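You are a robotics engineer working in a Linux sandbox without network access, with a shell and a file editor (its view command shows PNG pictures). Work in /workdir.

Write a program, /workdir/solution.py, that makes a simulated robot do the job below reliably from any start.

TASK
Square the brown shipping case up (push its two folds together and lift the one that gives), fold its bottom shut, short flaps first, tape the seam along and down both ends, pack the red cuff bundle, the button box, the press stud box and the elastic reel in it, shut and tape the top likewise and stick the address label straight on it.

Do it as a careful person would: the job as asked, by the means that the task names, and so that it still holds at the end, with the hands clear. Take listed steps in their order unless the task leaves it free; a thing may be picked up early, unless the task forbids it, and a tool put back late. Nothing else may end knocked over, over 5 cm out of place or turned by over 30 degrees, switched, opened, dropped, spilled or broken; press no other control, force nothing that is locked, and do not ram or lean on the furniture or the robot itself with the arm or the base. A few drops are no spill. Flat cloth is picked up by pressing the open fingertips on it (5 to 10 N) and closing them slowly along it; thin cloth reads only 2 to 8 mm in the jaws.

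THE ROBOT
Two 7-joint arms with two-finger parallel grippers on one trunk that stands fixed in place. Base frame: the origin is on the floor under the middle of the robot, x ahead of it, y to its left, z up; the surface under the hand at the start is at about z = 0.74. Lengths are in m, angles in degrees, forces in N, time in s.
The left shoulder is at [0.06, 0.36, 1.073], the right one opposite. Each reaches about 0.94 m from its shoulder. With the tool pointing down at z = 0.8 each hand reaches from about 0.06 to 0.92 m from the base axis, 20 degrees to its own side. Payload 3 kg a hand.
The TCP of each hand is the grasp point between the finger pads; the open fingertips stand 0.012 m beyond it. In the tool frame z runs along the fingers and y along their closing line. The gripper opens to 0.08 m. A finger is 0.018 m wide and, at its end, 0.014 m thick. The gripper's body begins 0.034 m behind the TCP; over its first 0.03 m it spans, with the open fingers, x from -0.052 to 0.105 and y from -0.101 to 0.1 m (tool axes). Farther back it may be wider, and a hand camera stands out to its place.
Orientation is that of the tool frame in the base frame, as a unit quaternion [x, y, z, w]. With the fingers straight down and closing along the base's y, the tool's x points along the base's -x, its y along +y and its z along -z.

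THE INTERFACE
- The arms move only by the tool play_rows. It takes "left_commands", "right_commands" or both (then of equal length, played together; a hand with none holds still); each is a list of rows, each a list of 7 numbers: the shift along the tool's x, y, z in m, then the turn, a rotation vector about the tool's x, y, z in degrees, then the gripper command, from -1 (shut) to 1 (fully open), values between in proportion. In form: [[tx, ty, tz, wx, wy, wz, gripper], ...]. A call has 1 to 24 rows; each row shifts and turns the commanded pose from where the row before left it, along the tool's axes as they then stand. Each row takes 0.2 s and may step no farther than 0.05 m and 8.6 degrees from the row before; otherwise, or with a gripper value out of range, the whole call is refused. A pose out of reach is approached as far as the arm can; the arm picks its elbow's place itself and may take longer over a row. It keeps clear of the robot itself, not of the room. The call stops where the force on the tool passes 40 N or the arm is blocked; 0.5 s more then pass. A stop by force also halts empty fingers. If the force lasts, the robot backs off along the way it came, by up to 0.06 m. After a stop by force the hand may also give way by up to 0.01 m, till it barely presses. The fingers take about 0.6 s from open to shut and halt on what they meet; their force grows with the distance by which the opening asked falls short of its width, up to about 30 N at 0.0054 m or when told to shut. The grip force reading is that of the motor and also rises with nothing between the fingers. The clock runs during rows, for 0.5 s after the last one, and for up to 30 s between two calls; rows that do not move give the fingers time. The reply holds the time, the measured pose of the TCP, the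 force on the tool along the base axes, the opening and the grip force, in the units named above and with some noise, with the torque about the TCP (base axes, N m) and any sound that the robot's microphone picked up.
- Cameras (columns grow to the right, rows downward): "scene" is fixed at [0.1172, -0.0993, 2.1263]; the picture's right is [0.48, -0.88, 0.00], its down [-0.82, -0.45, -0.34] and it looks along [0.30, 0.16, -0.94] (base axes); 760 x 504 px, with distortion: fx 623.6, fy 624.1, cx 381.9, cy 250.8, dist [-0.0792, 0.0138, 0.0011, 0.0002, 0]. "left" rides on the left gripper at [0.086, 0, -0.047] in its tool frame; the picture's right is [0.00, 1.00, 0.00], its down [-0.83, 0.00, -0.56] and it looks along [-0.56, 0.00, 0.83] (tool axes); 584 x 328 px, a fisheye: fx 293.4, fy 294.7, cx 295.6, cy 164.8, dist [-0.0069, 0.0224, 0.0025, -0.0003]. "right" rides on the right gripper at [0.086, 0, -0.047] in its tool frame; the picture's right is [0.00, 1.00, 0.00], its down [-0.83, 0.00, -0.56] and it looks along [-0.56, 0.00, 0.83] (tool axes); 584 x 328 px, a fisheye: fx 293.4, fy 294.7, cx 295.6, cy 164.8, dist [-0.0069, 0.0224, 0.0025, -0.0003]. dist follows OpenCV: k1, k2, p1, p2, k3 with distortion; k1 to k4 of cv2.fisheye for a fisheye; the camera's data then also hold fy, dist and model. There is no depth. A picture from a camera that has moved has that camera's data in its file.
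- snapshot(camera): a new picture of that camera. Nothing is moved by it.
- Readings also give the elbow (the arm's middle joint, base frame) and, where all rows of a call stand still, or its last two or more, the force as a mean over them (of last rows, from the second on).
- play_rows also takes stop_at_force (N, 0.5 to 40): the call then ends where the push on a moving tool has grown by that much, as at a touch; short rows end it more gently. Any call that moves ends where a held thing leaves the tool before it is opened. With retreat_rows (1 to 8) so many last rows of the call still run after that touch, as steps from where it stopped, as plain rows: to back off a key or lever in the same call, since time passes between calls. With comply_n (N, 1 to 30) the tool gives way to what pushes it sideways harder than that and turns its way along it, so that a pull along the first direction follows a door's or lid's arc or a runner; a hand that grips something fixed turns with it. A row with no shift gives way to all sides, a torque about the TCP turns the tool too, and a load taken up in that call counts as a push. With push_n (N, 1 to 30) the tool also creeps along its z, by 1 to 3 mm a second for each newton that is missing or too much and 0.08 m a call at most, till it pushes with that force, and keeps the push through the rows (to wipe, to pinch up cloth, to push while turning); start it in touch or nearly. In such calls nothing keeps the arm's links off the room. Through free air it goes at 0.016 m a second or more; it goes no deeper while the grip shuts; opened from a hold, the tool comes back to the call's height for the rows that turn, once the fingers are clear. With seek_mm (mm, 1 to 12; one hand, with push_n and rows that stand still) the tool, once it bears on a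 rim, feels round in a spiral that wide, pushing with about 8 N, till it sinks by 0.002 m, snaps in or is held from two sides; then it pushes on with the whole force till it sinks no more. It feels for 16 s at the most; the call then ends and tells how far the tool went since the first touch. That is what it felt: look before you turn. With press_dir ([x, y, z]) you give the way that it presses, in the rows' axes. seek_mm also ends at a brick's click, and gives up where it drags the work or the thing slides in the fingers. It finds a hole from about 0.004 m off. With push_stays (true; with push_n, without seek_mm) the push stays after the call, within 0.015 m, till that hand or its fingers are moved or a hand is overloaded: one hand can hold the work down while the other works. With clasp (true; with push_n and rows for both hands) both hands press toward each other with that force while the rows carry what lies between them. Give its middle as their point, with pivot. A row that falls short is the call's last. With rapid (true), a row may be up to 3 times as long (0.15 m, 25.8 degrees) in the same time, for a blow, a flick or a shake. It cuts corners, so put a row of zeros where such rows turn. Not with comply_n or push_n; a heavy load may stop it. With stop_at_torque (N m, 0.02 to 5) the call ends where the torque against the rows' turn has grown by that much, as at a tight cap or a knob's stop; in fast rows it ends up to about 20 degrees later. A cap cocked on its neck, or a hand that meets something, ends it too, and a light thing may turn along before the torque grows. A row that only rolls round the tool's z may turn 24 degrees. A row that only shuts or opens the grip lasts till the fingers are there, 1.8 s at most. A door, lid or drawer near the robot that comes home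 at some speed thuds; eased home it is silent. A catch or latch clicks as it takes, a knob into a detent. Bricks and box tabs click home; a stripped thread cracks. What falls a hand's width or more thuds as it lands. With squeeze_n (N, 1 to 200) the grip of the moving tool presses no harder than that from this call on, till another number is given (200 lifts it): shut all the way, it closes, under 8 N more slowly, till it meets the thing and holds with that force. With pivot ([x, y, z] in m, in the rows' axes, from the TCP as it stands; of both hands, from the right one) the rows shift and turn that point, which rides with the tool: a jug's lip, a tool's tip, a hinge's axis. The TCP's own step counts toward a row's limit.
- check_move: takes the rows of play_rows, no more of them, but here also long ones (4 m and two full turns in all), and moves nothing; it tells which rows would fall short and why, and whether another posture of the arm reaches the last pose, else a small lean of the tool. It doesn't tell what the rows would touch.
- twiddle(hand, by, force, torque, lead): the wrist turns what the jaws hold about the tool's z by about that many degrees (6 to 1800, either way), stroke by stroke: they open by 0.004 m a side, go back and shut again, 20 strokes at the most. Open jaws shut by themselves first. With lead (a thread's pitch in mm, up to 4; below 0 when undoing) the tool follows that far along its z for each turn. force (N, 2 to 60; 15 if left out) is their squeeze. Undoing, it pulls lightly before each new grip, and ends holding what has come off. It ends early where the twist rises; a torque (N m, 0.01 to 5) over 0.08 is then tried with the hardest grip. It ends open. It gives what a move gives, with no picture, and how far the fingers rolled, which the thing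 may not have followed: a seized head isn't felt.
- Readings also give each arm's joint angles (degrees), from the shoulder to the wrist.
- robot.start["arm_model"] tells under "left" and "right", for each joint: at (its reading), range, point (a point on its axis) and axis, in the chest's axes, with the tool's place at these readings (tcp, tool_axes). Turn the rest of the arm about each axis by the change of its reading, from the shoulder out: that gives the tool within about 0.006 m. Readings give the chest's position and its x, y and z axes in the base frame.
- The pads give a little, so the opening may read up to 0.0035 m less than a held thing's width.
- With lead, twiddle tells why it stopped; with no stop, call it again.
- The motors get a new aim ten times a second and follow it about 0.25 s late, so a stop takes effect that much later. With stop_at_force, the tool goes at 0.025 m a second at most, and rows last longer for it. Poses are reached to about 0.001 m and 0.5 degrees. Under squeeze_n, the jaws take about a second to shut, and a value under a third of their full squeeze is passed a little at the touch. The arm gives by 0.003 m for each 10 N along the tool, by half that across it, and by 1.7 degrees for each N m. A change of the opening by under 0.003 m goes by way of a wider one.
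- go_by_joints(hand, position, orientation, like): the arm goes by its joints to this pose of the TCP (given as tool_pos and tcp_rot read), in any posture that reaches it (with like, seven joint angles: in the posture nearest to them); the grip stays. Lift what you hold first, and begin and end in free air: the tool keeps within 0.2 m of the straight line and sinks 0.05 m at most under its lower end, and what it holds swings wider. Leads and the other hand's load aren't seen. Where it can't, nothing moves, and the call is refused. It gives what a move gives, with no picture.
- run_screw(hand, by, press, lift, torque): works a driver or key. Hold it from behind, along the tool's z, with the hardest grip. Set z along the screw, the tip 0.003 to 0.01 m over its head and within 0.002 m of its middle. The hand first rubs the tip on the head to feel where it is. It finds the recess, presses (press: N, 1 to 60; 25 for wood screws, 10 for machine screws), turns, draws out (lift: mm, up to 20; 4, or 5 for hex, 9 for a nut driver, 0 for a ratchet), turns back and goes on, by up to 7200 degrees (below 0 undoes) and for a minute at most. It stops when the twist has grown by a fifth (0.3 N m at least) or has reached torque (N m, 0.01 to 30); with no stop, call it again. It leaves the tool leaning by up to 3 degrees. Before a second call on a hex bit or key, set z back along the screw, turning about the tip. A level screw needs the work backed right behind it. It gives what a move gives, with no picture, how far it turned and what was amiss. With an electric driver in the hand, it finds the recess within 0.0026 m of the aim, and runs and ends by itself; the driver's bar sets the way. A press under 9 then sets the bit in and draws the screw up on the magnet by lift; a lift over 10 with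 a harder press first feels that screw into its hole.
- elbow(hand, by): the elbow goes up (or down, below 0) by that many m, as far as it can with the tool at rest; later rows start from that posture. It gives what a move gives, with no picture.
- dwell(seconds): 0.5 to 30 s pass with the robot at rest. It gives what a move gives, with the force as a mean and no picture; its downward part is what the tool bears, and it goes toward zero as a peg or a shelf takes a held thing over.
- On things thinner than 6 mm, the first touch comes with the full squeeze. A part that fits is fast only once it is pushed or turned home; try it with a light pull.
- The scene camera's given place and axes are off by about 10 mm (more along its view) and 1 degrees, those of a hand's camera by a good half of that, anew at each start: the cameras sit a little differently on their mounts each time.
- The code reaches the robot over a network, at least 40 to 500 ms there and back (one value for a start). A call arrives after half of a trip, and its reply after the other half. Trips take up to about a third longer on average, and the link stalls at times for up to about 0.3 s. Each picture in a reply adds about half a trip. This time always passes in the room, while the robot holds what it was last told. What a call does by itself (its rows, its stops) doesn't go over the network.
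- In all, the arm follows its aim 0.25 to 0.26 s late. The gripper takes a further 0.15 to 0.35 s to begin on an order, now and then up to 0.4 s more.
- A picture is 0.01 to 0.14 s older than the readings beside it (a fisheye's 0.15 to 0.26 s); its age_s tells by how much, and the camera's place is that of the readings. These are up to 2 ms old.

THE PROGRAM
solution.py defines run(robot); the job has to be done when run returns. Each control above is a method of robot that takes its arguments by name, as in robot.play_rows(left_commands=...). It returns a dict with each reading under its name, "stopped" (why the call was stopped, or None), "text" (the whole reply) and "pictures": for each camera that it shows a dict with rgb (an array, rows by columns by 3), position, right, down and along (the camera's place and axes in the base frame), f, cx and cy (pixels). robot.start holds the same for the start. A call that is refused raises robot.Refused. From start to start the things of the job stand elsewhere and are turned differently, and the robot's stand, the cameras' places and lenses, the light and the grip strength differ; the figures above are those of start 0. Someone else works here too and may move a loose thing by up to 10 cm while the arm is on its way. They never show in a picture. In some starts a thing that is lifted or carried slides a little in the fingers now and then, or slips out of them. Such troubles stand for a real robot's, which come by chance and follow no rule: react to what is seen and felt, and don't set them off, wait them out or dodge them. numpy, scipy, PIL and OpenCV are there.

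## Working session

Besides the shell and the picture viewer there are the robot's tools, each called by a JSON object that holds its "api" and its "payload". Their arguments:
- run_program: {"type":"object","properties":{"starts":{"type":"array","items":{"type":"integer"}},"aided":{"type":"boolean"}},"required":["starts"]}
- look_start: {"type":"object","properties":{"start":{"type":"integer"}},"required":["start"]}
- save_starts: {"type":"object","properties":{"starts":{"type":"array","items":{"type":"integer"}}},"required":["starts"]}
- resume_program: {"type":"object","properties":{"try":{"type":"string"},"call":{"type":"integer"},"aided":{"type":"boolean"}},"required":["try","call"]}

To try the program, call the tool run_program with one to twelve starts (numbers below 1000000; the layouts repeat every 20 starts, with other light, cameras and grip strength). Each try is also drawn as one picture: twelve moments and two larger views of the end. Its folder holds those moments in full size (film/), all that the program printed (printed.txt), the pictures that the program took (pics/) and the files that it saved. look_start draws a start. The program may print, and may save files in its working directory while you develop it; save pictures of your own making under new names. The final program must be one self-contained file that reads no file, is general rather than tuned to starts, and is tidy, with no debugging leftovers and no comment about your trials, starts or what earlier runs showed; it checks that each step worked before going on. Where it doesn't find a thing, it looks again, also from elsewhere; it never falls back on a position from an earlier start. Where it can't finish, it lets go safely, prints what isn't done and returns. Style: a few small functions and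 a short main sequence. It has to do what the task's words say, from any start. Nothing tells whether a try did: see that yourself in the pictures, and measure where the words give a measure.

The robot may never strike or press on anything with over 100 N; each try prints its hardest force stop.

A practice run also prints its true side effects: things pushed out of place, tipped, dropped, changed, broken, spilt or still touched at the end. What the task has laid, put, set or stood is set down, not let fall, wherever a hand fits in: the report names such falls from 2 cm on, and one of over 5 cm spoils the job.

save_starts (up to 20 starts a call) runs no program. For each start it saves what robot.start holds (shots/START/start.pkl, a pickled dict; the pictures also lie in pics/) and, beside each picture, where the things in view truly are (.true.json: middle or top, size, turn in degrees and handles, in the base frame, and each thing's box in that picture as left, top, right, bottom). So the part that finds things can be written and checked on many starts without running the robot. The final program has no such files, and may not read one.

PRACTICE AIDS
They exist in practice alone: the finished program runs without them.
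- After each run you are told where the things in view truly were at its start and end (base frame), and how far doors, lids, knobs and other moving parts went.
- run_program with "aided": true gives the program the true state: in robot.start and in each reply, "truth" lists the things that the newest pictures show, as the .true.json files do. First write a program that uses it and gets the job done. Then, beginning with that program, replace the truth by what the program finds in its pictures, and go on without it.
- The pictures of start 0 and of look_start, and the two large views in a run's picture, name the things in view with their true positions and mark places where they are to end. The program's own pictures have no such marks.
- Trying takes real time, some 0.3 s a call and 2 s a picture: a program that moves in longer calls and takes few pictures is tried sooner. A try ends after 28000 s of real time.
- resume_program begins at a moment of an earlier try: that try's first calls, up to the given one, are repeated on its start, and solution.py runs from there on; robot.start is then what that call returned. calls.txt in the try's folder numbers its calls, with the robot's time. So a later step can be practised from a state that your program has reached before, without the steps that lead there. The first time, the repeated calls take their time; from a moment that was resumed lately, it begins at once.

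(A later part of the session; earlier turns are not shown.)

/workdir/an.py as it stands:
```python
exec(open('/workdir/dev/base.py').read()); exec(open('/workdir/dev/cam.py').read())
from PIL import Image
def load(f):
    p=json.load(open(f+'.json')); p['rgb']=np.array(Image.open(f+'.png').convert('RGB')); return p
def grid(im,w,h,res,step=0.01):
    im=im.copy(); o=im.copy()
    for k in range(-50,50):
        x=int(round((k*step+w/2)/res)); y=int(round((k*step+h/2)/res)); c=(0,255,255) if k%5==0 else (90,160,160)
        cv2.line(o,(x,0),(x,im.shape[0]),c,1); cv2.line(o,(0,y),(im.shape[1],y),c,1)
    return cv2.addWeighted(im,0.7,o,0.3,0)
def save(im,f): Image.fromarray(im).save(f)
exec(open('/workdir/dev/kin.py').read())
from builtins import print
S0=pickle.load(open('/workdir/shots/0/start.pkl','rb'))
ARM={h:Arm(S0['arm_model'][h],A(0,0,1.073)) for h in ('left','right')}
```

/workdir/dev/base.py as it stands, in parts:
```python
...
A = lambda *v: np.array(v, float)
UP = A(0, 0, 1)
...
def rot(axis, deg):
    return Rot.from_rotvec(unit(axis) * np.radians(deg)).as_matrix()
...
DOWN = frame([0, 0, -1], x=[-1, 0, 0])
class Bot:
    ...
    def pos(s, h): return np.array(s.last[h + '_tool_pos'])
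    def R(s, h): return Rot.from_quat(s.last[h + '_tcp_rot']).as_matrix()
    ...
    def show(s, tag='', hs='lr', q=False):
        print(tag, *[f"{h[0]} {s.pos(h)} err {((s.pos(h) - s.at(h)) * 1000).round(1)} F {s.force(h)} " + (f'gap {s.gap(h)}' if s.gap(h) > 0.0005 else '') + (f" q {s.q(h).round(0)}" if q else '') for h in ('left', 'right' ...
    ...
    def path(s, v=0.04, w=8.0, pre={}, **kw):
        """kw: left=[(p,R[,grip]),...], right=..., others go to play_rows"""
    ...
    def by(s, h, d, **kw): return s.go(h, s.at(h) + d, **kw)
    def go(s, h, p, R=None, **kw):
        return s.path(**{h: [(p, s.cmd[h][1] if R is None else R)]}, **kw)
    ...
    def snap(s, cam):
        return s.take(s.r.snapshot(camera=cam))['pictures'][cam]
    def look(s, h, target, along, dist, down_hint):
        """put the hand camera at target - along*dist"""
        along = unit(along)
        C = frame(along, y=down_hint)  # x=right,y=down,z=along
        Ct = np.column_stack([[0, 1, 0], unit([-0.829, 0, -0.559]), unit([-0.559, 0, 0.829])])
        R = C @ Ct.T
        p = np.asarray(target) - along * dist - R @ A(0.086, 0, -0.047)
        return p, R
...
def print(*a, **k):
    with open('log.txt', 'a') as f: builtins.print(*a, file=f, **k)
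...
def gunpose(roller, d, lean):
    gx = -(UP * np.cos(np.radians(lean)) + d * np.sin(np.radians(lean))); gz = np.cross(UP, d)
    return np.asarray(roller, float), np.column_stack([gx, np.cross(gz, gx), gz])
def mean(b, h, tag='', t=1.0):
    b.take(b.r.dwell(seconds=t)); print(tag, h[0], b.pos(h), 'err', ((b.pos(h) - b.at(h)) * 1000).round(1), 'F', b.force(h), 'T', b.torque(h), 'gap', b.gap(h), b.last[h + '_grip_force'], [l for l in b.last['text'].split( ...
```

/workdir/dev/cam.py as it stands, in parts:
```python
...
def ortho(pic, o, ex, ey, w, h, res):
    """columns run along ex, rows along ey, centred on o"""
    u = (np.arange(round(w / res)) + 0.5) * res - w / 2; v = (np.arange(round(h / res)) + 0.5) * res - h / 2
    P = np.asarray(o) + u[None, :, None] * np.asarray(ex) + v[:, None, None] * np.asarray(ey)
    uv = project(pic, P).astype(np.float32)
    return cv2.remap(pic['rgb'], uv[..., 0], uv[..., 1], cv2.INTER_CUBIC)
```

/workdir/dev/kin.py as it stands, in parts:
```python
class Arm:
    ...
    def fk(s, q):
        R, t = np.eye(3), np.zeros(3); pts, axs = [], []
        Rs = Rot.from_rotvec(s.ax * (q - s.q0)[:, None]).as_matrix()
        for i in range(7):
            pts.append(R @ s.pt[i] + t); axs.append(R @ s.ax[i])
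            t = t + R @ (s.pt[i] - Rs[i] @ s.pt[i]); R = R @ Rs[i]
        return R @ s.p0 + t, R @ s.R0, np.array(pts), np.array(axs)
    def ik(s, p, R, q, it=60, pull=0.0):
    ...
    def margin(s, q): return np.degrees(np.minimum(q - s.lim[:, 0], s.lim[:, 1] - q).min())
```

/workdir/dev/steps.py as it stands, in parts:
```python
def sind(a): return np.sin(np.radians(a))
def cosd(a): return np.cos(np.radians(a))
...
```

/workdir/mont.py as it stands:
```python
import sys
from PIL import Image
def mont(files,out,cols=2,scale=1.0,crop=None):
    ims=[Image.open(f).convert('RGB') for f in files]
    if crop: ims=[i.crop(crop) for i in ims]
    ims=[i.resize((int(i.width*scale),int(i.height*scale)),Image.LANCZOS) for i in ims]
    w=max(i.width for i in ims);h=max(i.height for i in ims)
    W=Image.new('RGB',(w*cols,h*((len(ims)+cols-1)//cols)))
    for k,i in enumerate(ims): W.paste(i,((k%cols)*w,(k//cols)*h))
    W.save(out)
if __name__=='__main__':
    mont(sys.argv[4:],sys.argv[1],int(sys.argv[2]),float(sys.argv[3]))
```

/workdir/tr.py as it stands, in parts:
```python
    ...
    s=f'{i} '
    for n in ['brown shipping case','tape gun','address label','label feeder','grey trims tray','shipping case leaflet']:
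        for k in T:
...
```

View /workdir/v/a.png

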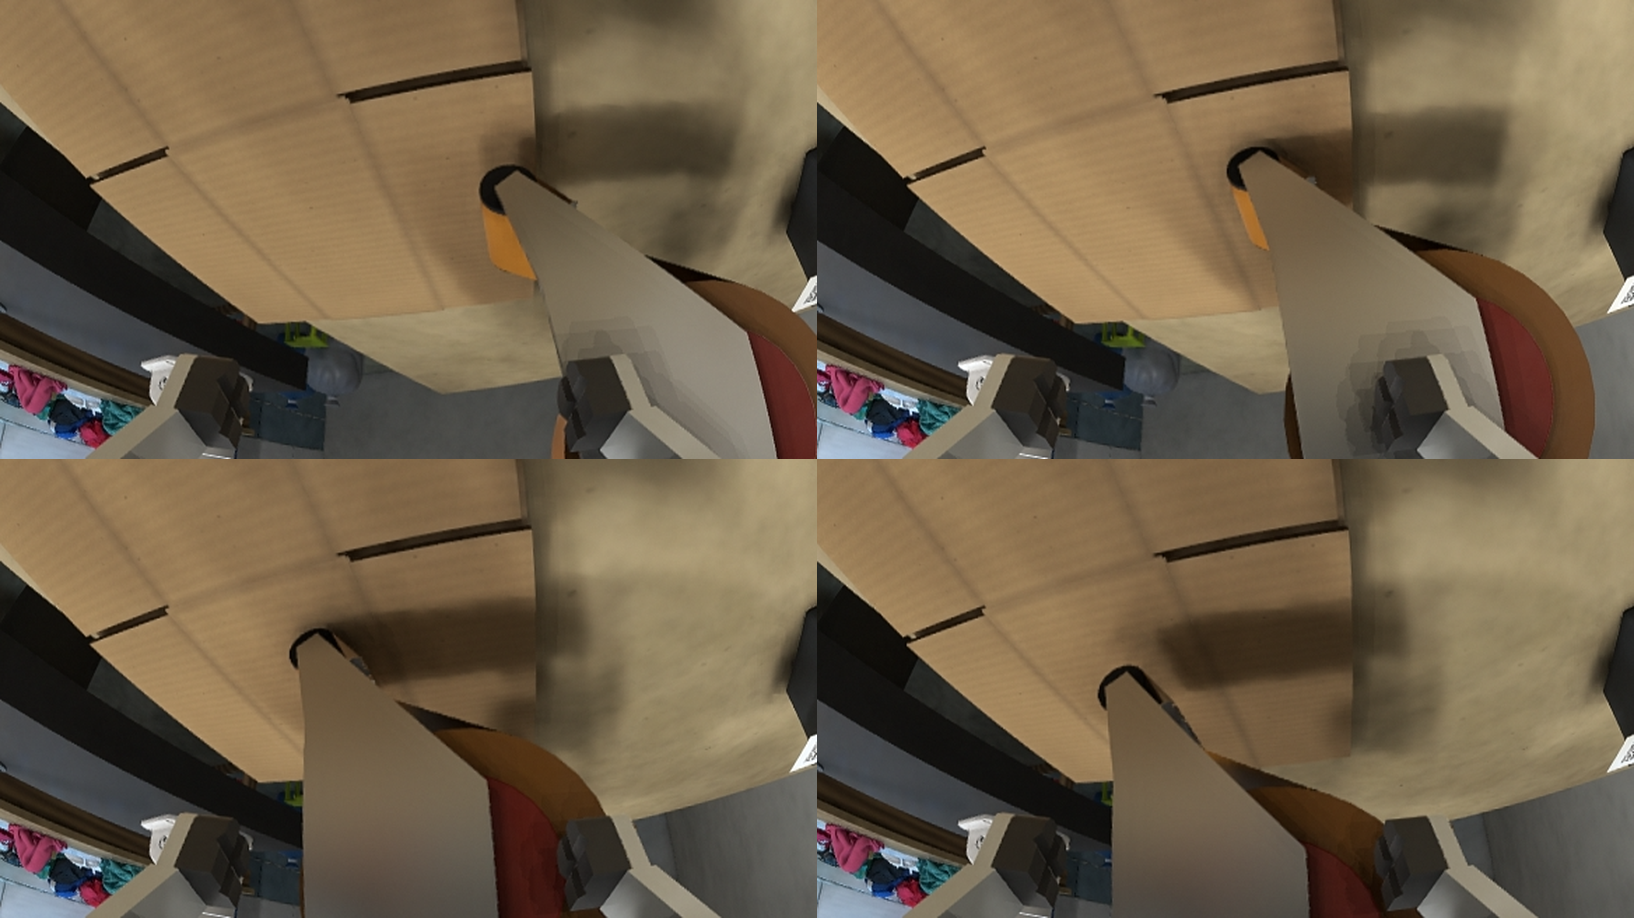

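```bash
cd /workdir
cat runs/010_start15/calls.txt | sed -n 18,30p
cat > dev/e5.py <<'E'
def gun(b, cam='scene'):
    b.truth.pop('red tape gun', None); b.snap(cam); G = b.truth.get('red tape gun')
    if G: print('   gun tilt', G['tilt'], 'in tool', (b.R('right').T @ (np.array(G['centre']) - b.pos('right'))).round(4), (b.R('right').T @ (np.array(G['handles'][0]) - b.pos('right'))).round(4))
    for n in b.truth:
        if 'tape' in n and n != 'red tape gun': print('   ', b.truth[n])
def run(robot):
    b = Bot(robot)
    c = A(0.522, 0.045, 0.74)
    u = rot(UP, -101) @ A(1, 0, 0); v = np.cross(UP, u)
    pg = A(-0.178, 0.042, -0.004); Rg = DOWN
    d = -v
    def tool(p, lean):
        p, Gm = gunpose(p, d, lean); return p + Gm @ pg, Gm @ Rg
    b.go('left', *b.look('left', c - u * 0.035 + UP * 0.01, u * 0.6 + 0.8 * d - UP * 0.7, 0.26, UP))
    for lean, off in ((30, -0.035), (50, -0.035), (-25, -0.035)):
        s0 = c + u * off + v * 0.02 + UP * 0.0245
        b.path(right=[tool(s0 + UP * 0.04, lean)], w=4); b.show(q=True)
        b.path(right=[tool(s0 + UP * 0.01, lean)], v=0.01); mean(b, 'right', f'lean {lean}')
        b.by('right', -UP * 0.03, stop_at_force=3, v=0.004); mean(b, 'right', 'touch'); print('exp', tool(s0, lean)[0])
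        for k in (0.002, 0.003, 0.004):
            b.by('right', -UP * k); mean(b, 'right', 'press')
            b.by('right', d * 0.025, v=0.004); b.show('draw', 'r')
        gun(b, 'left')
        b.by('right', UP * 0.04, v=0.004); mean(b, 'right', 'up'); gun(b, 'left')
E
cat dev/base.py dev/e5.py > solution.py
```

```text
18 33.3 s dwell
19 33.4 s snapshot
20 39.0 s play_rows
21 42.1 s play_rows
22 44.8 s dwell
23 44.9 s snapshot
24 48.7 s play_rows
25 50.4 s play_rows
26 50.5 s snapshot
27 52.7 s play_rows
28 54.3 s dwell
29 55.2 s play_rows
30 56.9 s dwell
```

{"api": "resume_program", "payload": {"try": "runs/010_start15", "call": 22, "aided": true}}

```text
start 15: the program ran to its end; ended at 135 s after 55 calls; force stops 2, the hardest at 50 N; side effects: parcel gun is still touched; picture: runs/011_start15/film.png
truly, at the start (base frame, m): brown shipping case middle [0.522, 0.045, 0.742], turned -101.0 degrees; red cuff bundle middle [0.52, 0.424, 0.762], turned 75.0 degrees; brown shipping case inside top [0.478, 0.053, 0.818], turned -101.0 degrees; button box middle [0.642, 0.388, 0.762], turned 159.0 degrees; press stud box middle [0.666, 0.469, 0.764], turned 167.0 degrees; elastic reel middle [0.537, 0.509, 0.766], turned 73.0 degrees; address label middle [0.853, -0.194, 0.815], turned -78.0 degrees; brown shipping case back bottom flap middle [0.407, -0.086, 0.751], turned to 0.0 degrees (shut 90.0, open 0.0); brown shipping case right bottom flap middle [0.404, -0.121, 0.744], turned to -0.0 degrees (shut 90.0, open 0.0); brown shipping case back wall middle [0.494, -0.102, 0.751], turned to 178.0 degrees (shut 90.0, open 0.0); brown shipping case right wall middle [0.487, -0.137, 0.744], turned to 2.0 degrees (shut 90.0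, open 0.0); brown shipping case front bottom flap middle [0.435, 0.062, 0.742], turned to 0.0 degrees (shut 90.0, open 0.0); brown shipping case left bottom flap middle [0.445, 0.095, 0.748], turned to 0.0 degrees (shut 90.0, open 0.0); brown shipping case left wall middle [0.529, 0.08, 0.748], turned to 2.0 degrees (shut 90.0, open 0.0); brown shipping case back top flap middle [0.581, -0.119, 0.751], turned to 0.0 degrees (shut 90.0, open 0.0); grey trims tray middle [0.587, 0.448, 0.748], turned 73.0 degrees
truly, at the end (base frame, m): brown shipping case middle [0.522, 0.045, 0.742], turned -101.0 degrees; red cuff bundle middle [0.52, 0.424, 0.762], turned 75.0 degrees; brown shipping case inside top [0.478, 0.053, 0.818], turned -101.0 degrees; button box middle [0.642, 0.388, 0.762], turned 159.0 degrees; press stud box middle [0.666, 0.469, 0.764], turned 167.0 degrees; address label middle [0.853, -0.194, 0.815], turned -78.0 degrees; red tape gun middle [0.575, 0.079, 0.9], turned 174.0 degrees; brown shipping case left top flap middle [0.612, 0.064, 0.748], turned to 0.0 degrees (shut 90.0, open 0.0); brown shipping case front top flap middle [0.609, 0.028, 0.742], turned to 0.0 degrees (shut 90.0, open 0.0); brown shipping case left wall middle [0.529, 0.08, 0.748], turned to 2.0 degrees (shut 90.0, open 0.0); brown shipping case left bottom flap middle [0.445, 0.095, 0.748], turned to 0.4 degrees (shut 90.0, open 0.0); brown shipping case front bottom flap middle [0.435, 0.062, 0.742], turned to 0.0 degrees (shut 90.0, open 0.0); shipping case leaflet middle [0.911, 0.192, 0.873], turned -92.0 degrees; brown shipping case back top flap middle [0.581, -0.119, 0.751], turned to 0.0 degrees (shut 90.0, open 0.0); brown shipping case back wall middle [0.494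, -0.102, 0.751], turned to 178.0 degrees (shut 90.0, open 0.0); brown shipping case right top flap middle [0.571, -0.153, 0.744], turned to -0.0 degrees (shut 90.0, open 0.0)
truly, parts that move: brown shipping case back bottom flap turns from 90 (shut) to 0 (open) degrees: 0 at the start, 0 to 0 on the way, 0 at the end; brown shipping case right bottom flap turns from 90 (shut) to 0 (open) degrees: -0 at the start, -0 to -0 on the way, -0 at the end; brown shipping case back wall turns from 90 (shut) to 0 (open) degrees: 178 at the start, 178 to 178 on the way, 178 at the end; brown shipping case right wall turns from 90 (shut) to 0 (open) degrees: 2 at the start, 2 to 2 on the way, 2 at the end; brown shipping case front bottom flap turns from 90 (shut) to 0 (open) degrees: 0 at the start, 0 to 0 on the way, 0 at the end; brown shipping case left bottom flap turns from 90 (shut) to 0 (open) degrees: 0 at the start, 0 to 0.4 on the way, 0.4 at the end; brown shipping case left wall turns from 90 (shut) to 0 (open) degrees: 2 at the start, 2 to 2 on the way, 2 at the end; brown shipping case back top flap turns from 90 (shut) to 0 (open) degrees: 0 at the start, 0 to 0 on the way, 0 at the end
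```

```bash
cd /workdir; ./lg 1 200; ls $(ls -d runs/* | tail -1)/pics/*left.png
```

```text
 l [0.6318 0.129  0.8865] err [-1.1 -0.9  0.4] F [-1.3 -0.1  0.2] gap 0.0798 q [  15.   33.    3.   98.   14.   65. -143.] r [0.4976 0.0898 0.9812] err [0.2 0.3 1.5] F [ 1.2 -1.3 -3.7] gap 0.0221 q [ 
lean 30 r [0.4977 0.0899 0.9518] err [0.3 0.4 2.1] F [ 0.1  0.5 -3.7] T [ 0.05  0.19 -0.02] gap 0.0221 22.9 []
touch r [0.4979 0.0903 0.9361] err [0.1 0.2 0. ] F [ 0.7 -0.1 -2.8] T [ 0.03  0.23 -0.01] gap 0.0221 22.9 []
exp [0.4974 0.0895 0.9397]
press r [0.4974 0.091  0.9353] err [-0.4  0.9  1.2] F [-0.6 -0.5  2.5] T [-0.06 -0.06  0.03] gap 0.0221 22.3 []
draw r [0.4716 0.0949 0.9349] err [-1.7  0.   0.8] F [ 0.3 -0.2  0. ] gap 0.0221 
press r [0.4725 0.0953 0.9343] err [-0.8  0.4  3.2] F [-0.1  0.2  6.7] T [-0.14 -0.24  0.  ] gap 0.0221 22.7 []
draw r [0.4489 0.1001 0.9337] err [0.2 0.5 2.6] F [0.2 0.4 4.2] gap 0.0221 
press r [0.4483 0.1011 0.9329] err [-0.4  1.5  5.8] F [-0.8  1.1 11.2] T [-0.31 -0.51  0.  ] gap 0.0221 23.0 []
draw r [0.4238 0.105  0.9303] err [-0.4  0.6  3.2] F [0.8 0.  4.7] gap 0.0228 
   gun tilt 90 in tool [-0.0376  0.0188 -0.0043] [ 0.0549 -0.0022 -0.0048]
up r [0.4229 0.104  0.9673] err [-1.3 -0.4  0.2] F [-0.3  1.2 -4.8] T [0.07 0.21 0.01] gap 0.022 22.9 []
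   gun tilt 90 in tool [-0.0393  0.0175 -0.0055] [ 0.0542 -0.0006 -0.0043]
 l [0.6317 0.1292 0.8866] err [-1.2 -0.7  0.5] F [1.  0.2 0.1] gap 0.0798 q [  15.   33.    4.   98.   14.   65. -143.] r [0.4403 0.0997 0.9522] err [-1.4 -0.6  1.1] F [ 0.1 -0.3 -3.9] gap 0.022 q [ 3
lean 50 r [0.4412 0.1001 0.9223] err [-0.5 -0.2  1.2] F [ 0.2 -0.6 -3.9] T [ 0.04  0.26 -0.01] gap 0.022 22.8 []
touch r [0.4415 0.1004 0.903 ] err [0.1 0.  0.1] F [-0.1 -0.1 -4.6] T [ 0.02  0.25 -0.01] gap 0.022 22.4 []
exp [0.4417 0.1003 0.9111]
press r [0.4409 0.0999 0.9017] err [-0.5 -0.5  0.8] F [ 0.4 -0.2 -0.6] T [ 0.   -0.12  0.04] gap 0.022 22.5 []
draw r [0.4155 0.1064 0.9021] err [-1.4  1.2  1.2] F [-0.1  0.8  2.6] gap 0.022 
press r [0.4147 0.1062 0.9008] err [-2.2  1.   2.9] F [-1.3  0.9  4.4] T [-0.19 -0.63  0.02] gap 0.022 23.0 []
draw r [0.39   0.1104 0.8994] err [-2.3  0.5  1.5] F [0.5 0.1 2.5] gap 0.0221 
press r [0.3895 0.1113 0.8967] err [-2.8  1.4  2.8] F [-0.9 -0.5  3.4] T [-0.23 -0.67  0.03] gap 0.0223 22.4 []
draw r [0.367  0.1152 0.896 ] err [-0.8  0.5  2.1] F [0.1 0.  3.5] gap 0.0225 
   gun tilt 89 in tool [-0.0381  0.0193 -0.0054] [ 0.0549 -0.002  -0.0045]
up r [0.3657 0.1159 0.935 ] err [-2.1  1.2  1.1] F [ 0.2  0.7 -4.4] T [0.08 0.24 0.01] gap 0.022 23.6 []
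   gun tilt 90 in tool [-0.0392  0.0171 -0.0052] [ 0.0543  0.0002 -0.0048]
   !! ['stopped in row 19 (left hand): the force on the tool passed its limit at 50 N (the readings are from after the stop); the commanded pose is now the measured one']
 l [0.6433 0.1369 0.8879] err [0. 0. 0.] F [5.3 1.  0.7] gap 0.0798 q [  15.   35.    3.   95.   14.   68. -140.] r [0.629  0.0671 0.9459] err [0. 0. 0.] F [-3.8 -0.9 -5.1] gap 0.0218 q [ 18.  36.   8
   !! ['stopped in row 5 (left hand): the force on the tool passed its limit at 43 N (the readings are from after the stop); the commanded pose is now the measured one']
lean -25 r [0.6495 0.0627 0.9275] err [0.1 0.  1.8] F [ 0.  -0.5 -4. ] T [-0.05 -0.04  0.  ] gap 0.0218 23.1 []
touch r [0.6488 0.0623 0.915 ] err [-0.4 -1.1  0.1] F [ 0.7 -0.6 -4.8] T [ 0.01 -0.02 -0.01] gap 0.0218 23.0 []
exp [0.6603 0.0579 0.9081]
press r [0.649  0.0627 0.9138] err [-0.2 -0.7  0.9] F [ 0.   0.4 -0.7] T [ 0.03  0.26 -0.03] gap 0.0219 23.0 []
draw r [0.6255 0.0671 0.9138] err [ 0.8 -1.1  0.9] F [-0.6  0.2 -1.5] gap 0.0219 
press r [0.6255 0.0678 0.9125] err [ 0.8 -0.4  2.6] F [0.6 0.1 1.9] T [-0.01  0.57 -0.02] gap 0.0219 23.4 []
draw r [0.6008 0.0725 0.9111] err [ 0.7 -0.4  1.2] F [0.1 1.2 2.5] gap 0.0224 
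press r [0.6009 0.0729 0.9082] err [ 0.8 -0.   2.3] F [0.7 0.9 2.9] T [ 0.    0.69 -0.02] gap 0.0225 23.0 []
draw r [0.5769 0.0766 0.908 ] err [ 1.3 -1.1  2.1] F [0.2 1.2 3.8] gap 0.0225 
   gun tilt 89 in tool [-0.0424  0.0157  0.0007] [0.0521 0.0024 0.0054]
up r [0.5766 0.0765 0.9454] err [ 1.  -1.2 -0.5] F [ 0.2  0.6 -5. ] T [-0.04 -0.03 -0.03] gap 0.0219 23.1 []
   gun tilt 89 in tool [-0.0421  0.0171  0.0011] [ 0.0519 -0.0006  0.005 ]
runs/011_start15/pics/050_left.png
runs/011_start15/pics/054_left.png
runs/011_start15/pics/073_left.png
runs/011_start15/pics/077_left.png
runs/011_start15/pics/096_left.png
runs/011_start15/pics/099_left.png
```

```bash
cd /workdir; P=runs/011_start15/pics; python3 mont.py v/a.png 2 1.0 $P/050_left.png $P/054_left.png $P/077_left.png $P/099_left.png
```

```text
(no output)
```

View /workdir/v/a.png

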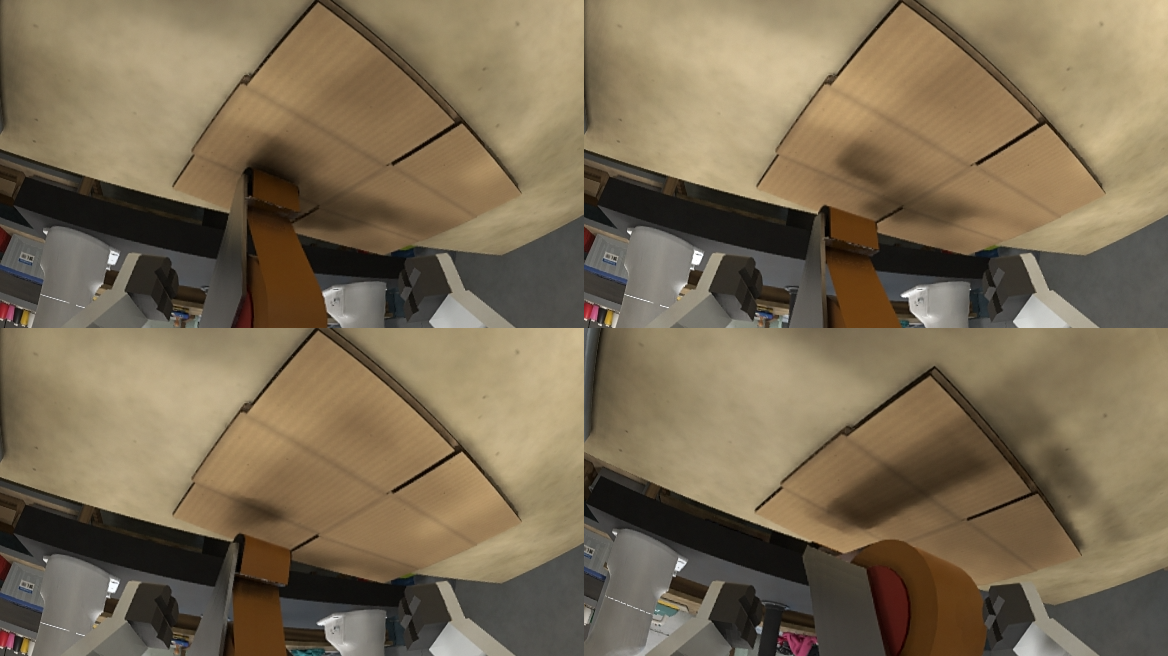

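```bash
cd /workdir
cat > lay.py <<'E'
exec(open('/workdir/an.py').read())
import glob
def truth(s):
    T = {}
    for f in glob.glob(f'/workdir/shots/{s}/pics/*.true.json'):
        for t in json.load(open(f))['things']: T[t['name']] = t
    return T
def rect(t, sx=None, sy=None):
    R = rot(UP, t['yaw']); sx = sx or t['size'][0]; sy = sy or t['size'][1]
    return np.array([np.array(t['centre']) + R @ A(a * sx / 2, b * sy / 2, 0) for a, b in ((-1, -1), (1, -1), (1, 1), (-1, 1))])
if __name__ == '__main__':
    ims = []
    for s in range(20):
        T = truth(s); pic = load(f'/workdir/shots/{s}/pics/000_scene'); res = 0.0034
        im = ortho(pic, A(0.65, 0, 0.74), A(0, -1, 0), A(-1, 0, 0), 1.3, 0.9, res).copy()
        px = lambda P: np.int32(np.stack([(0.65 - P[..., 1]) / res, (1.1 - P[..., 0]) / res], -1))
        for n, col in (('red tape gun', (255, 0, 0)), ('label feeder', (0, 0, 255)), ('grey trims tray', (0, 255, 0)), ('shipping case leaflet', (255, 255, 0))):
            if n in T: cv2.polylines(im, [px(rect(T[n]))], True, col)
        C = T['brown shipping case']; u = rot(UP, C['yaw']) @ A(1, 0, 0)
        cv2.polylines(im, [px(rect({'centre': np.array(C['centre']) + 0.075 * u, 'yaw': C['yaw']}, 0.37, 0.252))], True, (255, 0, 255))
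        for x in (0.3, 0.5, 0.7, 0.9): cv2.circle(im, tuple(px(A(x, 0, 0))), 2, (0, 255, 255), -1)
        cv2.putText(im, str(s), (5, 20), 0, 0.7, (0, 255, 255), 2); ims.append(im)
        print(s, *[f"{n.split()[-1]} {T[n]['centre'][:2]} {T[n]['yaw']:.0f}" for n in ('brown shipping case', 'red tape gun', 'label feeder', 'grey trims tray', 'shipping case leaflet') if n in T])
    save(np.vstack([np.hstack(ims[i:i + 5]) for i in range(0, 20, 5)]), '/workdir/v/a.png')
E
python3 lay.py
```

```text
0 case [0.533, 0.014] -86 feeder [0.777, -0.3] -90 tray [0.558, 0.346] -175 leaflet [0.857, 0.07] -90
1 case [0.525, 0.005] -76 tray [0.593, 0.316] -174
2 case [0.454, 0.087] -54 feeder [0.734, -0.15] -55 tray [0.549, 0.402] 71
3 case [0.507, -0.087] -72 gun [0.591, -0.441] 9 tray [0.627, 0.326] -164
4 case [0.559, -0.027] -106 feeder [0.74, -0.26] -69 tray [0.581, 0.289] 154
5 case [0.459, -0.061] -95 gun [0.535, -0.403] -6 feeder [0.77, -0.197] -90 tray [0.453, 0.254] -6 leaflet [0.774, 0.164] -82
6 case [0.48, 0.116] -92 tray [0.553, 0.414] -55
7 case [0.504, -0.179] -78 tray [0.554, 0.106] -103
8 case [0.577, 0.064] -65 tray [0.624, 0.457] 47
9 case [0.586, 0.205] -87 tray [0.494, 0.482] 110
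10 case [0.432, -0.054] -67 feeder [0.727, -0.323] -95 tray [0.449, 0.276] -116 leaflet [0.819, 0.039] -100
11 case [0.567, -0.063] -104 feeder [0.833, -0.301] -85 tray [0.576, 0.256] -39
12 case [0.557, 0.01] -53 tray [0.6, 0.451] -81
13 case [0.603, -0.003] -72 gun [0.676, -0.349] 9 tray [0.64, 0.272] -97
14 case [0.492, 0.071] -50 gun [0.528, -0.344] -11 feeder [0.806, -0.259] -119 tray [0.513, 0.395] 78 leaflet [0.883, 0.074] -85
15 case [0.522, 0.045] -101 tray [0.587, 0.448] 73
16 case [0.516, 0.173] -93 gun [0.556, -0.306] -5 tray [0.543, 0.441] -94
17 case [0.414, 0.015] -87 tray [0.453, 0.35] -13
18 case [0.509, -0.11] -73 tray [0.649, 0.197] -6 leaflet [0.921, 0.068] -89
19 case [0.697, -0.041] -88 tray [0.703, 0.319] 77
```

View /workdir/v/a.png

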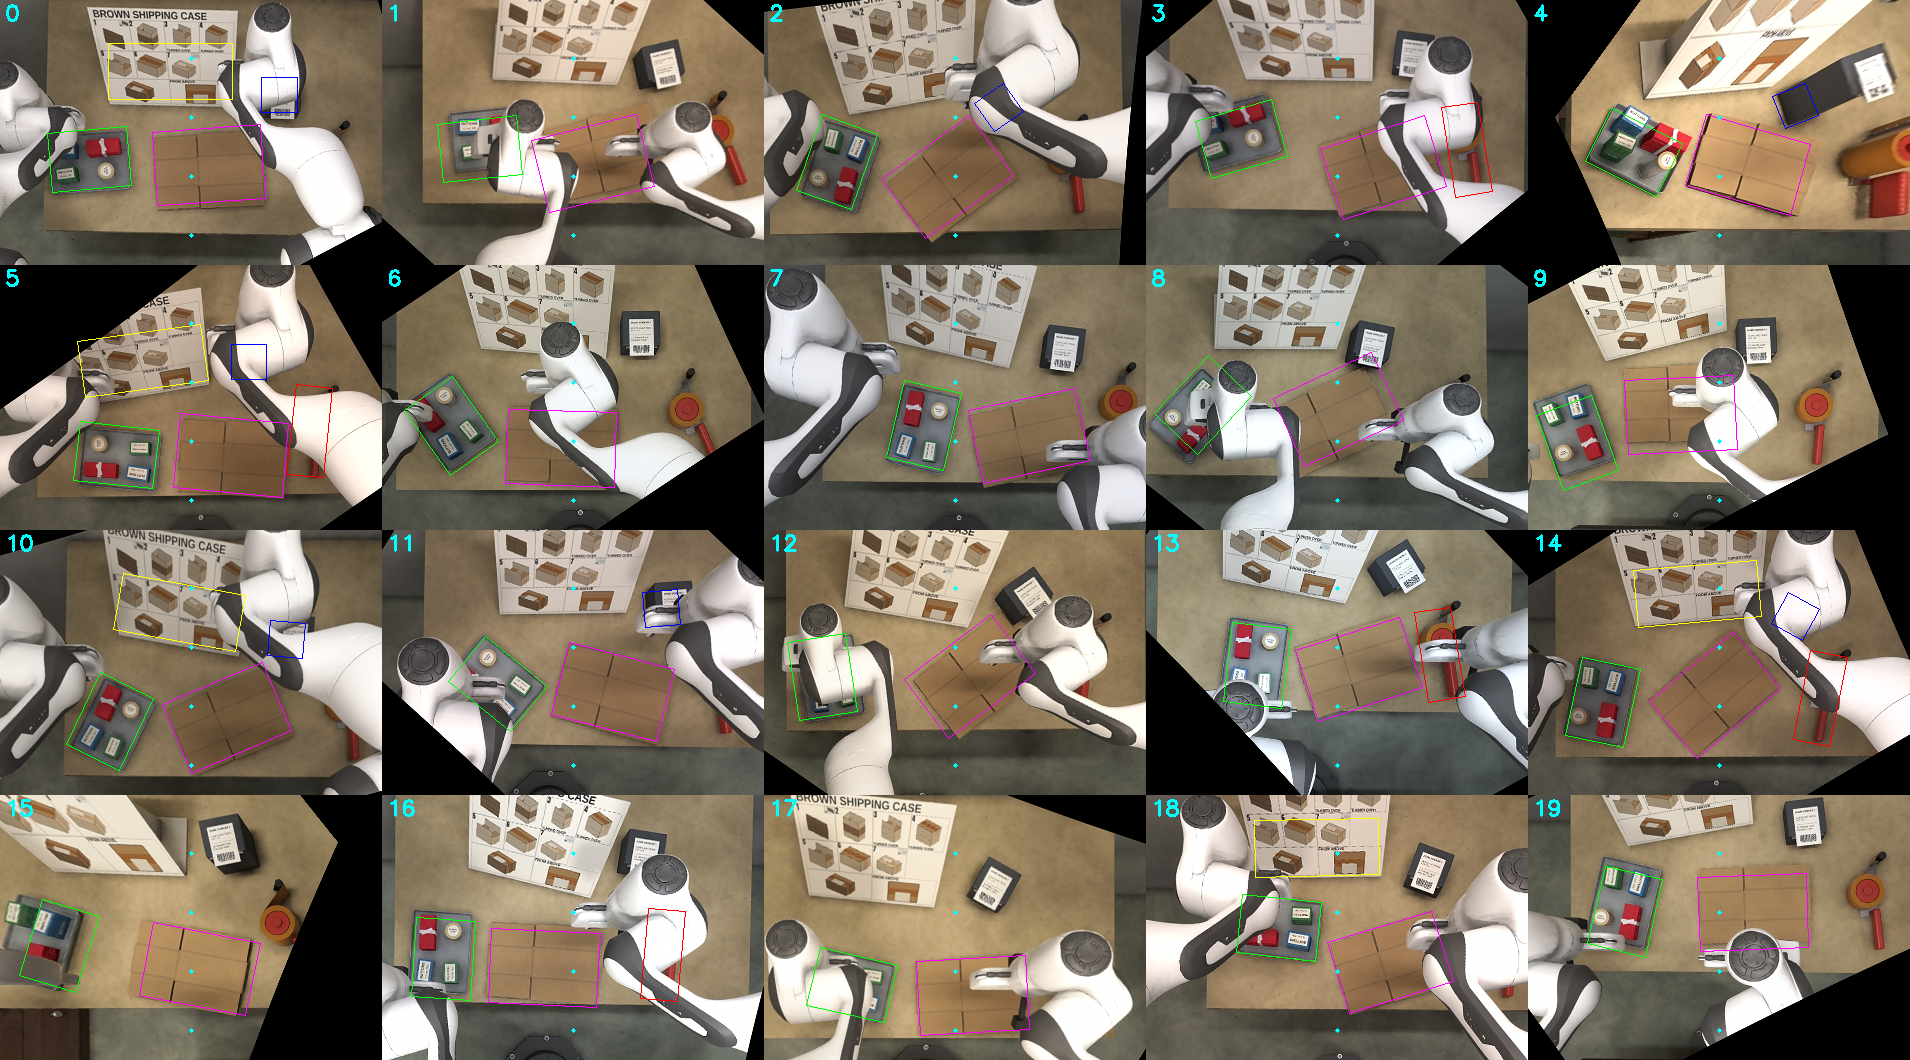

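```bash
cd /workdir; cat > k2.py <<'E'
exec(open('/workdir/an.py').read())
import sys
print(ARM['right'].lim.round(2).tolist()); print(ARM['right'].pt, ARM['right'].q0, ARM['right'].p0)
HAND = np.array([[0, y, -0.068, 0.036] for y in (-0.07, -0.035, 0, 0.035, 0.07)] + [[0.093, 0, -0.064, 0.026], [-0.03, 0, -0.06, 0.028], [0, 0, -0.12, 0.05], [0, 0, -0.17, 0.05], [0, 0, -0.01, 0.02]])
def spheres(h, q):
    p, R, pts, axs = ARM[h].fk(q)
    S = [np.c_[p + HAND[:, :3] @ R.T, HAND[:, 3]]]
    sh, el, wr = pts[1], pts[3], pts[5]
    j7 = p - R[:, 2] * 0.215
    S.append([[*(el + (wr - el) * t), r] for t, r in ((0, .095), (.25, .075), (.5, .075), (.75, .08), (1, .085))])
    S.append([[*(sh + (el - sh) * t), .085] for t in (0, .33, .66)] + [[*j7, .06], [*(j7 - R[:, 2] * 0.04), .055]])
    return np.vstack(S)
GUN = np.array([[0, 0, 0, .028], [-.04, .03, 0, .035], [-.107, .058, 0, .062], [-.2, .036, 0, .02], [-.24, .036, 0, .02], [-.28, .036, 0, .02]])
def clear(a, b): return (np.linalg.norm(a[:, None, :3] - b[None, :, :3], axis=2) - a[:, None, 3] - b[None, :, 3]).min()
pg = A(-0.18, 0.036, -0.004)
def tapepath(c, d, top):
    W = [(-.125, top - .055, -50), (-.125, top, -45), (-.113, top + .012, -20), (-.05, top + .012, 10), (0.04, top + .012, 10), (.113, top + .012, 35), (.125, top, 55), (.125, top - .05, 60), (.125, top - .05, 35)]
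    out = []
    for s, z, lean in W:
        p, G = gunpose(c + d * s + UP * z, d, lean); out.append((p + G @ pg, G @ DOWN, np.c_[p + GUN[:, :3] @ G.T, GUN[:, 3]]))
    return out
rng = np.random.default_rng(0)
def track(h, poses, tries=8):
    best = (-99, None); arm = ARM[h]
    for k in range(tries):
        q = arm.lim.mean(1) + (rng.random(7) - .5) * (arm.lim[:, 1] - arm.lim[:, 0]) * 0.6; q[1] = abs(q[1]) * .5; q[0] *= .4; q[2] *= .3
        Q = []; m = 99
        for P in poses:
            q, e = arm.ik(P[0], P[1], q, pull=0.15)
            if e > 2e-3 or (Q and np.abs(q - Q[-1]).max() > 1.3): m = -99; break
            Q.append(q); m = min(m, arm.margin(q))
        if m > best[0]: best = (m, Q)
    return best
if __name__ == '__main__':
  for th in (0, 30, 45, 60, 75, 90, 110):
    d = A(-cosd(th), sind(th), 0) if 0 else A(-np.cos(np.radians(th)), np.sin(np.radians(th)), 0)
    s = f'{th:4d}'
    for c in ((.44, 0), (.52, -.15), (.52, .1), (.68, -.08)):
        for top in (.105, .178):
            m, Q = track('right', tapepath(A(*c, .74), d, top)); s += f' {m:5.0f}'
    print(s, np.degrees(Q[0]).round() if Q else '', np.degrees(Q[-2]).round() if Q else '')
E
time python3 k2.py
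```

```text
[[-2.86, 2.86], [-1.73, 1.73], [-2.86, 2.86], [0.1, 3.04], [-2.86, 2.86], [-0.58, 3.12], [-3.65, 2.08]]
[[ 0.06   -0.36    1.073 ]
 [ 0.06   -0.36    1.073 ]
 [ 0.1257 -0.3463  1.3818]
 [ 0.2031 -0.3237  1.3643]
 [ 0.5716 -0.2163  1.281 ]
 [ 0.5716 -0.2163  1.281 ]
 [ 0.656  -0.1914  1.174 ]] [ 0.2054  0.2142  0.0764  1.7827 -0.0178  1.1456  0.2873] [ 0.656  -0.1914  1.074 ]
   0   -99   -99   -99   -99   -99     2   -99   -99  
  30   -99   -99   -99   -99   -99   -99    10     6 [ -4.  70.   9.  49.  98.  61. 107.] [  5.   8.  36. 145. 158.  62. -54.]
  45   -99   -99   -99   -99   -99   -99   -99   -99  
  60   -99   -99   -99   -99   -99   -99   -99   -99  
  75   -99   -99   -99   -99     0   -99   -99   -99  
  90   -99   -99   -99   -99    17    16   -99   -99  
 110   -99   -99   -99   -99   -99   -99   -99    18 [  38.   10.  -26.  152. -146.   71.   43.] [  49.   75.   -8.   36.  -91.   66. -128.]
real	0m7.453s
user	0m7.597s
sys	0m0.052s
```

```bash
cd /workdir; cat > aik.py <<'E'
exec(open('/workdir/an.py').read())
def sind(a): return np.sin(np.radians(a))
def cosd(a): return np.cos(np.radians(a))
# zero posture geometry
def zero(h):
    p, R, pts, axs = ARM[h].fk(np.zeros(7)); return p, R, pts, axs
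Z = {h: zero(h) for h in ARM}
def rv(ax, q): return Rot.from_rotvec(np.outer(q, ax)).as_matrix()
def mv(R, v): return np.einsum('nij,nj->ni', R, np.broadcast_to(v, (len(R), 3)))
def aik(h, p, R, n=72):
    """all postures: (2, n, 7), nan where none"""
    p0, R0, pts, axs = Z[h]; lim = ARM[h].lim
    q7 = np.linspace(*lim[6], n); s, w, e = pts[1], pts[5], pts[3]
    R6 = (R @ R0.T) @ rv(axs[6], -q7)
    W = p + mv(R6, w - p0)
    a, b = w - e, s - e; la, lb = np.linalg.norm(a), np.linalg.norm(b)
    g0 = np.arctan2(np.cross(a, b) @ axs[3], a @ b)
    with np.errstate(invalid='ignore'):
        g = np.arccos((la * la + lb * lb - ((W - s) ** 2).sum(1)) / (2 * la * lb))
    q4 = np.nan_to_num((g0 - g) % (2 * np.pi), nan=-1.0)
    R4 = rv(axs[3], q4)
    m = mv(R4.transpose(0, 2, 1), s - e) + e - w      # shoulder in forearm frame
    k = mv(R6.transpose(0, 2, 1), s - W)              # shoulder in link6 frame
    a5, a6 = axs[4], axs[5]; a0 = np.cross(a5, a6)
    al, be = m @ a5, k @ a6; ga2 = (m * m).sum(1) - al * al - be * be
    out = np.full((2, n, 7), np.nan)
    def ang(ax, x, y):
        return np.arctan2(np.cross(x, y) @ ax, (x * y).sum(1) - (x @ ax) * (y @ ax))
    for i, sg in enumerate((1, -1)):
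        c = np.outer(al, a5) + np.outer(be, a6) + np.outer(sg * np.sqrt(np.maximum(ga2, 0)), a0)
        q6 = ang(a6, k, c); q5 = ang(a5, c, m)
        R3 = R6 @ (R4 @ rv(a5, q5) @ rv(a6, q6)).transpose(0, 2, 1)
        E = Rot.from_matrix(R3).as_euler('ZYZ')
        flip = np.abs(E[:, 0]) > np.pi / 2
        E[flip] = np.c_[E[flip, 0] - np.pi * np.sign(E[flip, 0]), -E[flip, 1], E[flip, 2] - np.pi * np.sign(E[flip, 2])]
        Q = np.c_[E, q4, q5, q6, q7]; Q[(ga2 < 0) | (q4 < 0)] = np.nan
        out[i] = Q
    return out.reshape(-1, 7)
def marg(h, Q):
    lim = ARM[h].lim; return np.nan_to_num(np.degrees(np.minimum(Q - lim[:, 0], lim[:, 1] - Q).min(-1)), nan=-99)
def dense(poses, v=0.02, w=6):
    out = [poses[0][:2]]
    for a, b in zip(poses, poses[1:]):
        r = Rot.from_matrix(a[1].T @ b[1]).as_rotvec(); n = max(1, int(np.ceil(max(np.linalg.norm(a[0] - b[0]) / v, np.degrees(np.linalg.norm(r)) / w))))
        out += [(a[0] + (b[0] - a[0]) * k / n, a[1] @ Rot.from_rotvec(r * k / n).as_matrix()) for k in range(1, n + 1)]
    return out
def dp(h, poses, jump=0.45, n=100):
    Qs = [aik(h, *P[:2], n) for P in poses]; val = marg(h, Qs[0]); back = []
    for A_, B in zip(Qs, Qs[1:]):
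        D = np.nan_to_num(np.abs(A_[:, None] - B[None])[..., [1, 3, 4, 5, 6]].max(2), nan=9)
        V = np.where(D < jump, val[:, None] - 0.2 * D, -99); back.append(V.argmax(0)); val = np.minimum(V.max(0), marg(h, B))
    i = val.argmax(); best = val[i]; Q = [Qs[-1][i]]
    for k in range(len(back) - 1, -1, -1): i = back[k][i]; Q.append(Qs[k][i])
    return best, np.array(Q[::-1])
if __name__ == '__main__':
    print(Z['right'])
    Q = aik('right', A(.5, -.1, .9), DOWN, 12); print(np.degrees(Q).round())
    for q in Q:
        if not np.isnan(q[0]): print(ARM['right'].fk(q)[0])
E
python3 aik.py 2>&1 | head -70
```

```text
(array([-0.0281, -0.36  ,  1.98  ]), array([[ 1.    , -0.0001, -0.0001],
       [ 0.0001,  1.    ,  0.0001],
       [ 0.0001, -0.0001,  1.    ]]), array([[ 0.06  , -0.36  ,  1.073 ],
       [ 0.06  , -0.36  ,  1.073 ],
       [ 0.06  , -0.36  ,  1.389 ],
       [ 0.1425, -0.36  ,  1.389 ],
       [ 0.0599, -0.36  ,  1.773 ],
       [ 0.0599, -0.36  ,  1.773 ],
       [-0.0281, -0.36  ,  1.88  ]]), array([[ 0.    ,  0.    ,  1.    ],
       [-0.    ,  1.    ,  0.    ],
       [-0.0001, -0.    ,  1.    ],
       [-0.    ,  1.    , -0.    ],
       [-0.    ,  0.    ,  1.    ],
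       [-0.0001,  1.    , -0.    ],
       [-0.0001,  0.0001,  1.    ]]))
[[  nan   nan   nan   nan   nan   nan   nan]
 [  63.   44.  -49.   97. -141.  -57. -179.]
 [  30.   35.    0.   94.  180.  -51. -149.]
 [  -2.   44.   49.   97.  141.  -57. -120.]
 [  nan   nan   nan   nan   nan   nan   nan]
 [  nan   nan   nan   nan   nan   nan   nan]
 [  nan   nan   nan   nan   nan   nan   nan]
 [  86.  148. -128.  132.  135.  144.   -0.]
 [  33.  161. -178.  135.  179.  154.   30.]
 [ -22.  150.  131.  133. -138.  146.   59.]
 [  nan   nan   nan   nan   nan   nan   nan]
 [  nan   nan   nan   nan   nan   nan   nan]
 [  nan   nan   nan   nan   nan   nan   nan]
 [  57.  132. -140.   97.  -39. -130. -179.]
 [  31.  139.  180.   94.    0. -135. -149.]
 [   4.  132.  140.   97.   39. -130. -120.]
 [  nan   nan   nan   nan   nan   nan   nan]
 [  nan   nan   nan   nan   nan   nan   nan]
 [  nan   nan   nan   nan   nan   nan   nan]
 [ -76.  -33.  107.  132.   45.   47.   -0.]
 [  36.    9.   -5.  135.    1.   36.   30.]
 [ -41.   30.   71.  133.  -42.   45.   59.]
 [  nan   nan   nan   nan   nan   nan   nan]
 [  nan   nan   nan   nan   nan   nan   nan]]
[ 0.5 -0.1  0.9]
[ 0.5 -0.1  0.9]
[ 0.5 -0.1  0.9]
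[ 0.5    -0.1     0.9001]
[ 0.5    -0.0999  0.9001]
[ 0.5001 -0.1     0.9   ]
[ 0.5001 -0.1     0.9001]
[ 0.5001 -0.0999  0.9001]
[ 0.5001 -0.0999  0.9001]
[ 0.5001 -0.1     0.9   ]
[ 0.5 -0.1  0.9]
[ 0.5 -0.1  0.9]
```

```bash
cd /workdir; cat > k3.py <<'E'
src = open('/workdir/aik.py').read().split("if __name__")[0]; exec(src)
pg = A(-0.18, 0.036, -0.004)
def tapepath(c, d, top, Rg=DOWN, a0=-50, a1=58):
    W = [(-.125, top - .055, a0), (-.125, top, a0 + 5), (-.113, top + .012, -20), (-.05, top + .012, 10), (0.04, top + .012, 10), (.113, top + .012, 35), (.125, top, a1 - 5), (.125, top - .05, a1), (.125, top - .05, 35)]
    out = []
    for s, z, lean in W:
        p, G = gunpose(c + d * s + UP * z, d, lean); out.append((p + G @ pg, G @ Rg))
    return out
if __name__ == '__main__':
 for name, Rg in (('cam tail', DOWN), ('cam nose', rot(UP, 180) @ DOWN)):
  print(name)
  for th in (0, 20, 40, 60, 75, 90, 110, 130):
    d = A(-cosd(th), sind(th), 0); s = f'{th:4d}'
    for c in ((.44, 0), (.52, -.15), (.52, .1), (.6, 0), (.68, -.08)):
        for top in (.105, .178):
            m, Q = dp('right', dense(tapepath(A(*c, .74), d, top, Rg), 0.03, 8), n=150); s += f' {m:4.0f}'
            if c == (.52, .1) and top == .105: q = Q
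    print(s, np.degrees(q[0]).round(), np.degrees(q[-4]).round())
E
time python3 k3.py
```

```text
cam tail
   0   10    8  -99  -10  -99    2  -99  -99  -99  -99 [nan nan nan nan nan nan nan] [ -45.  118.   65.  135.  180.    6. -185.]
  20   -1  -14    8    5   -1  -11   14    9  -99  -99 [  3.  61.  21.  77. 105.  55.  84.] [ -13.   66.   69.  138.  158.   57. -110.]
  40   -9  -10   -3  -53  -11  -11   -9  -12    0   -8 [-24.  57.  45. 102. 124.  44.  51.] [  -1.   83.   71.  124.  169.   74. -128.]
  60   -8  -11  -51  -12   -8  -13  -11  -10  -11  -11 [-57.  79.  67. 123. 145.  42.   0.] [  10.   98.   78.  104.  169.   86. -139.]
  75   -0  -12  -57   -9    4   -4   -7  -15  -10  -27 [ -77.  -73.  116.  139. -149.   56.  104.] [ -69.  -80.  112.   81.  -58.   28. -101.]
  90    7    4  -48  -14   25   21   10    1   -2  -10 [ -64.  -69.  115.  146. -128.   41.   88.] [  58.   72.   22.   53. -120.   80. -117.]
 110   -6  -12    4    1  -99  -99  -99  -99  -99   23 [  65.   56.   -7.  140.   80.  -87. -114.] [nan nan nan nan nan nan nan]
 130  -99   14   -8  -15  -99  -99  -99  -99  -99  -99 [  88.   59.  -15.  122.  121.  -79. -136.] [nan nan nan nan nan nan nan]
cam nose
   0   -6   -7  -99  -99  -99    8  -99  -99  -99  -99 [nan nan nan nan nan nan nan] [ -37.  -59.  111.  158. -180.   99. -185.]
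  20  -41  -51  -11   -9  -30  -37   -9   -2  -99  -99 [ 18.  58.  -1.  78. 120.  66. -92.] [  -8.  128.   78.  138.  -22.  -60. -172.]
  40  -12  -10  -43  -46  -21  -11  -35  -40  -27  -32 [-38. 120.  91.  75. 178. -13. 112.] [  3.  71.  68. 125. 175.  75.  62.]
  60  -11  -11  -49  -12  -11  -13  -26  -10  -20  -11 [ -83.  -93.  112.  128. -157.   65.  -57.] [ -65. -110.   86.   61. -175.  -24. -132.]
  75   -9  -12  -18   -9  -59  -26  -11  -15  -29  -27 [ -12. -157.  151.  128.  179.   18.   40.] [ -66. -127.   74.   81.   55.   27.   16.]
  90  -24  -20  -10  -14  -19  -18  -51  -44  -71  -72 [-74. -94. 130. 149.  50. -51. 119.] [ -81. -106.   85.   56.   10.   43.   40.]
 110  -99  -99  -20  -17  -99  -99  -99  -99  -99  -99 [ -47.  -59.  113.  154.  -79.   38. -134.] [nan nan nan nan nan nan nan]
 130  -99  -11  -99  -99  -99  -99  -99  -99  -99  -99 [  14.   47.   56.  140.  -85.  128. -134.] [nan nan nan nan nan nan nan]
real	0m29.970s
user	0m24.928s
sys	0m5.213s
```

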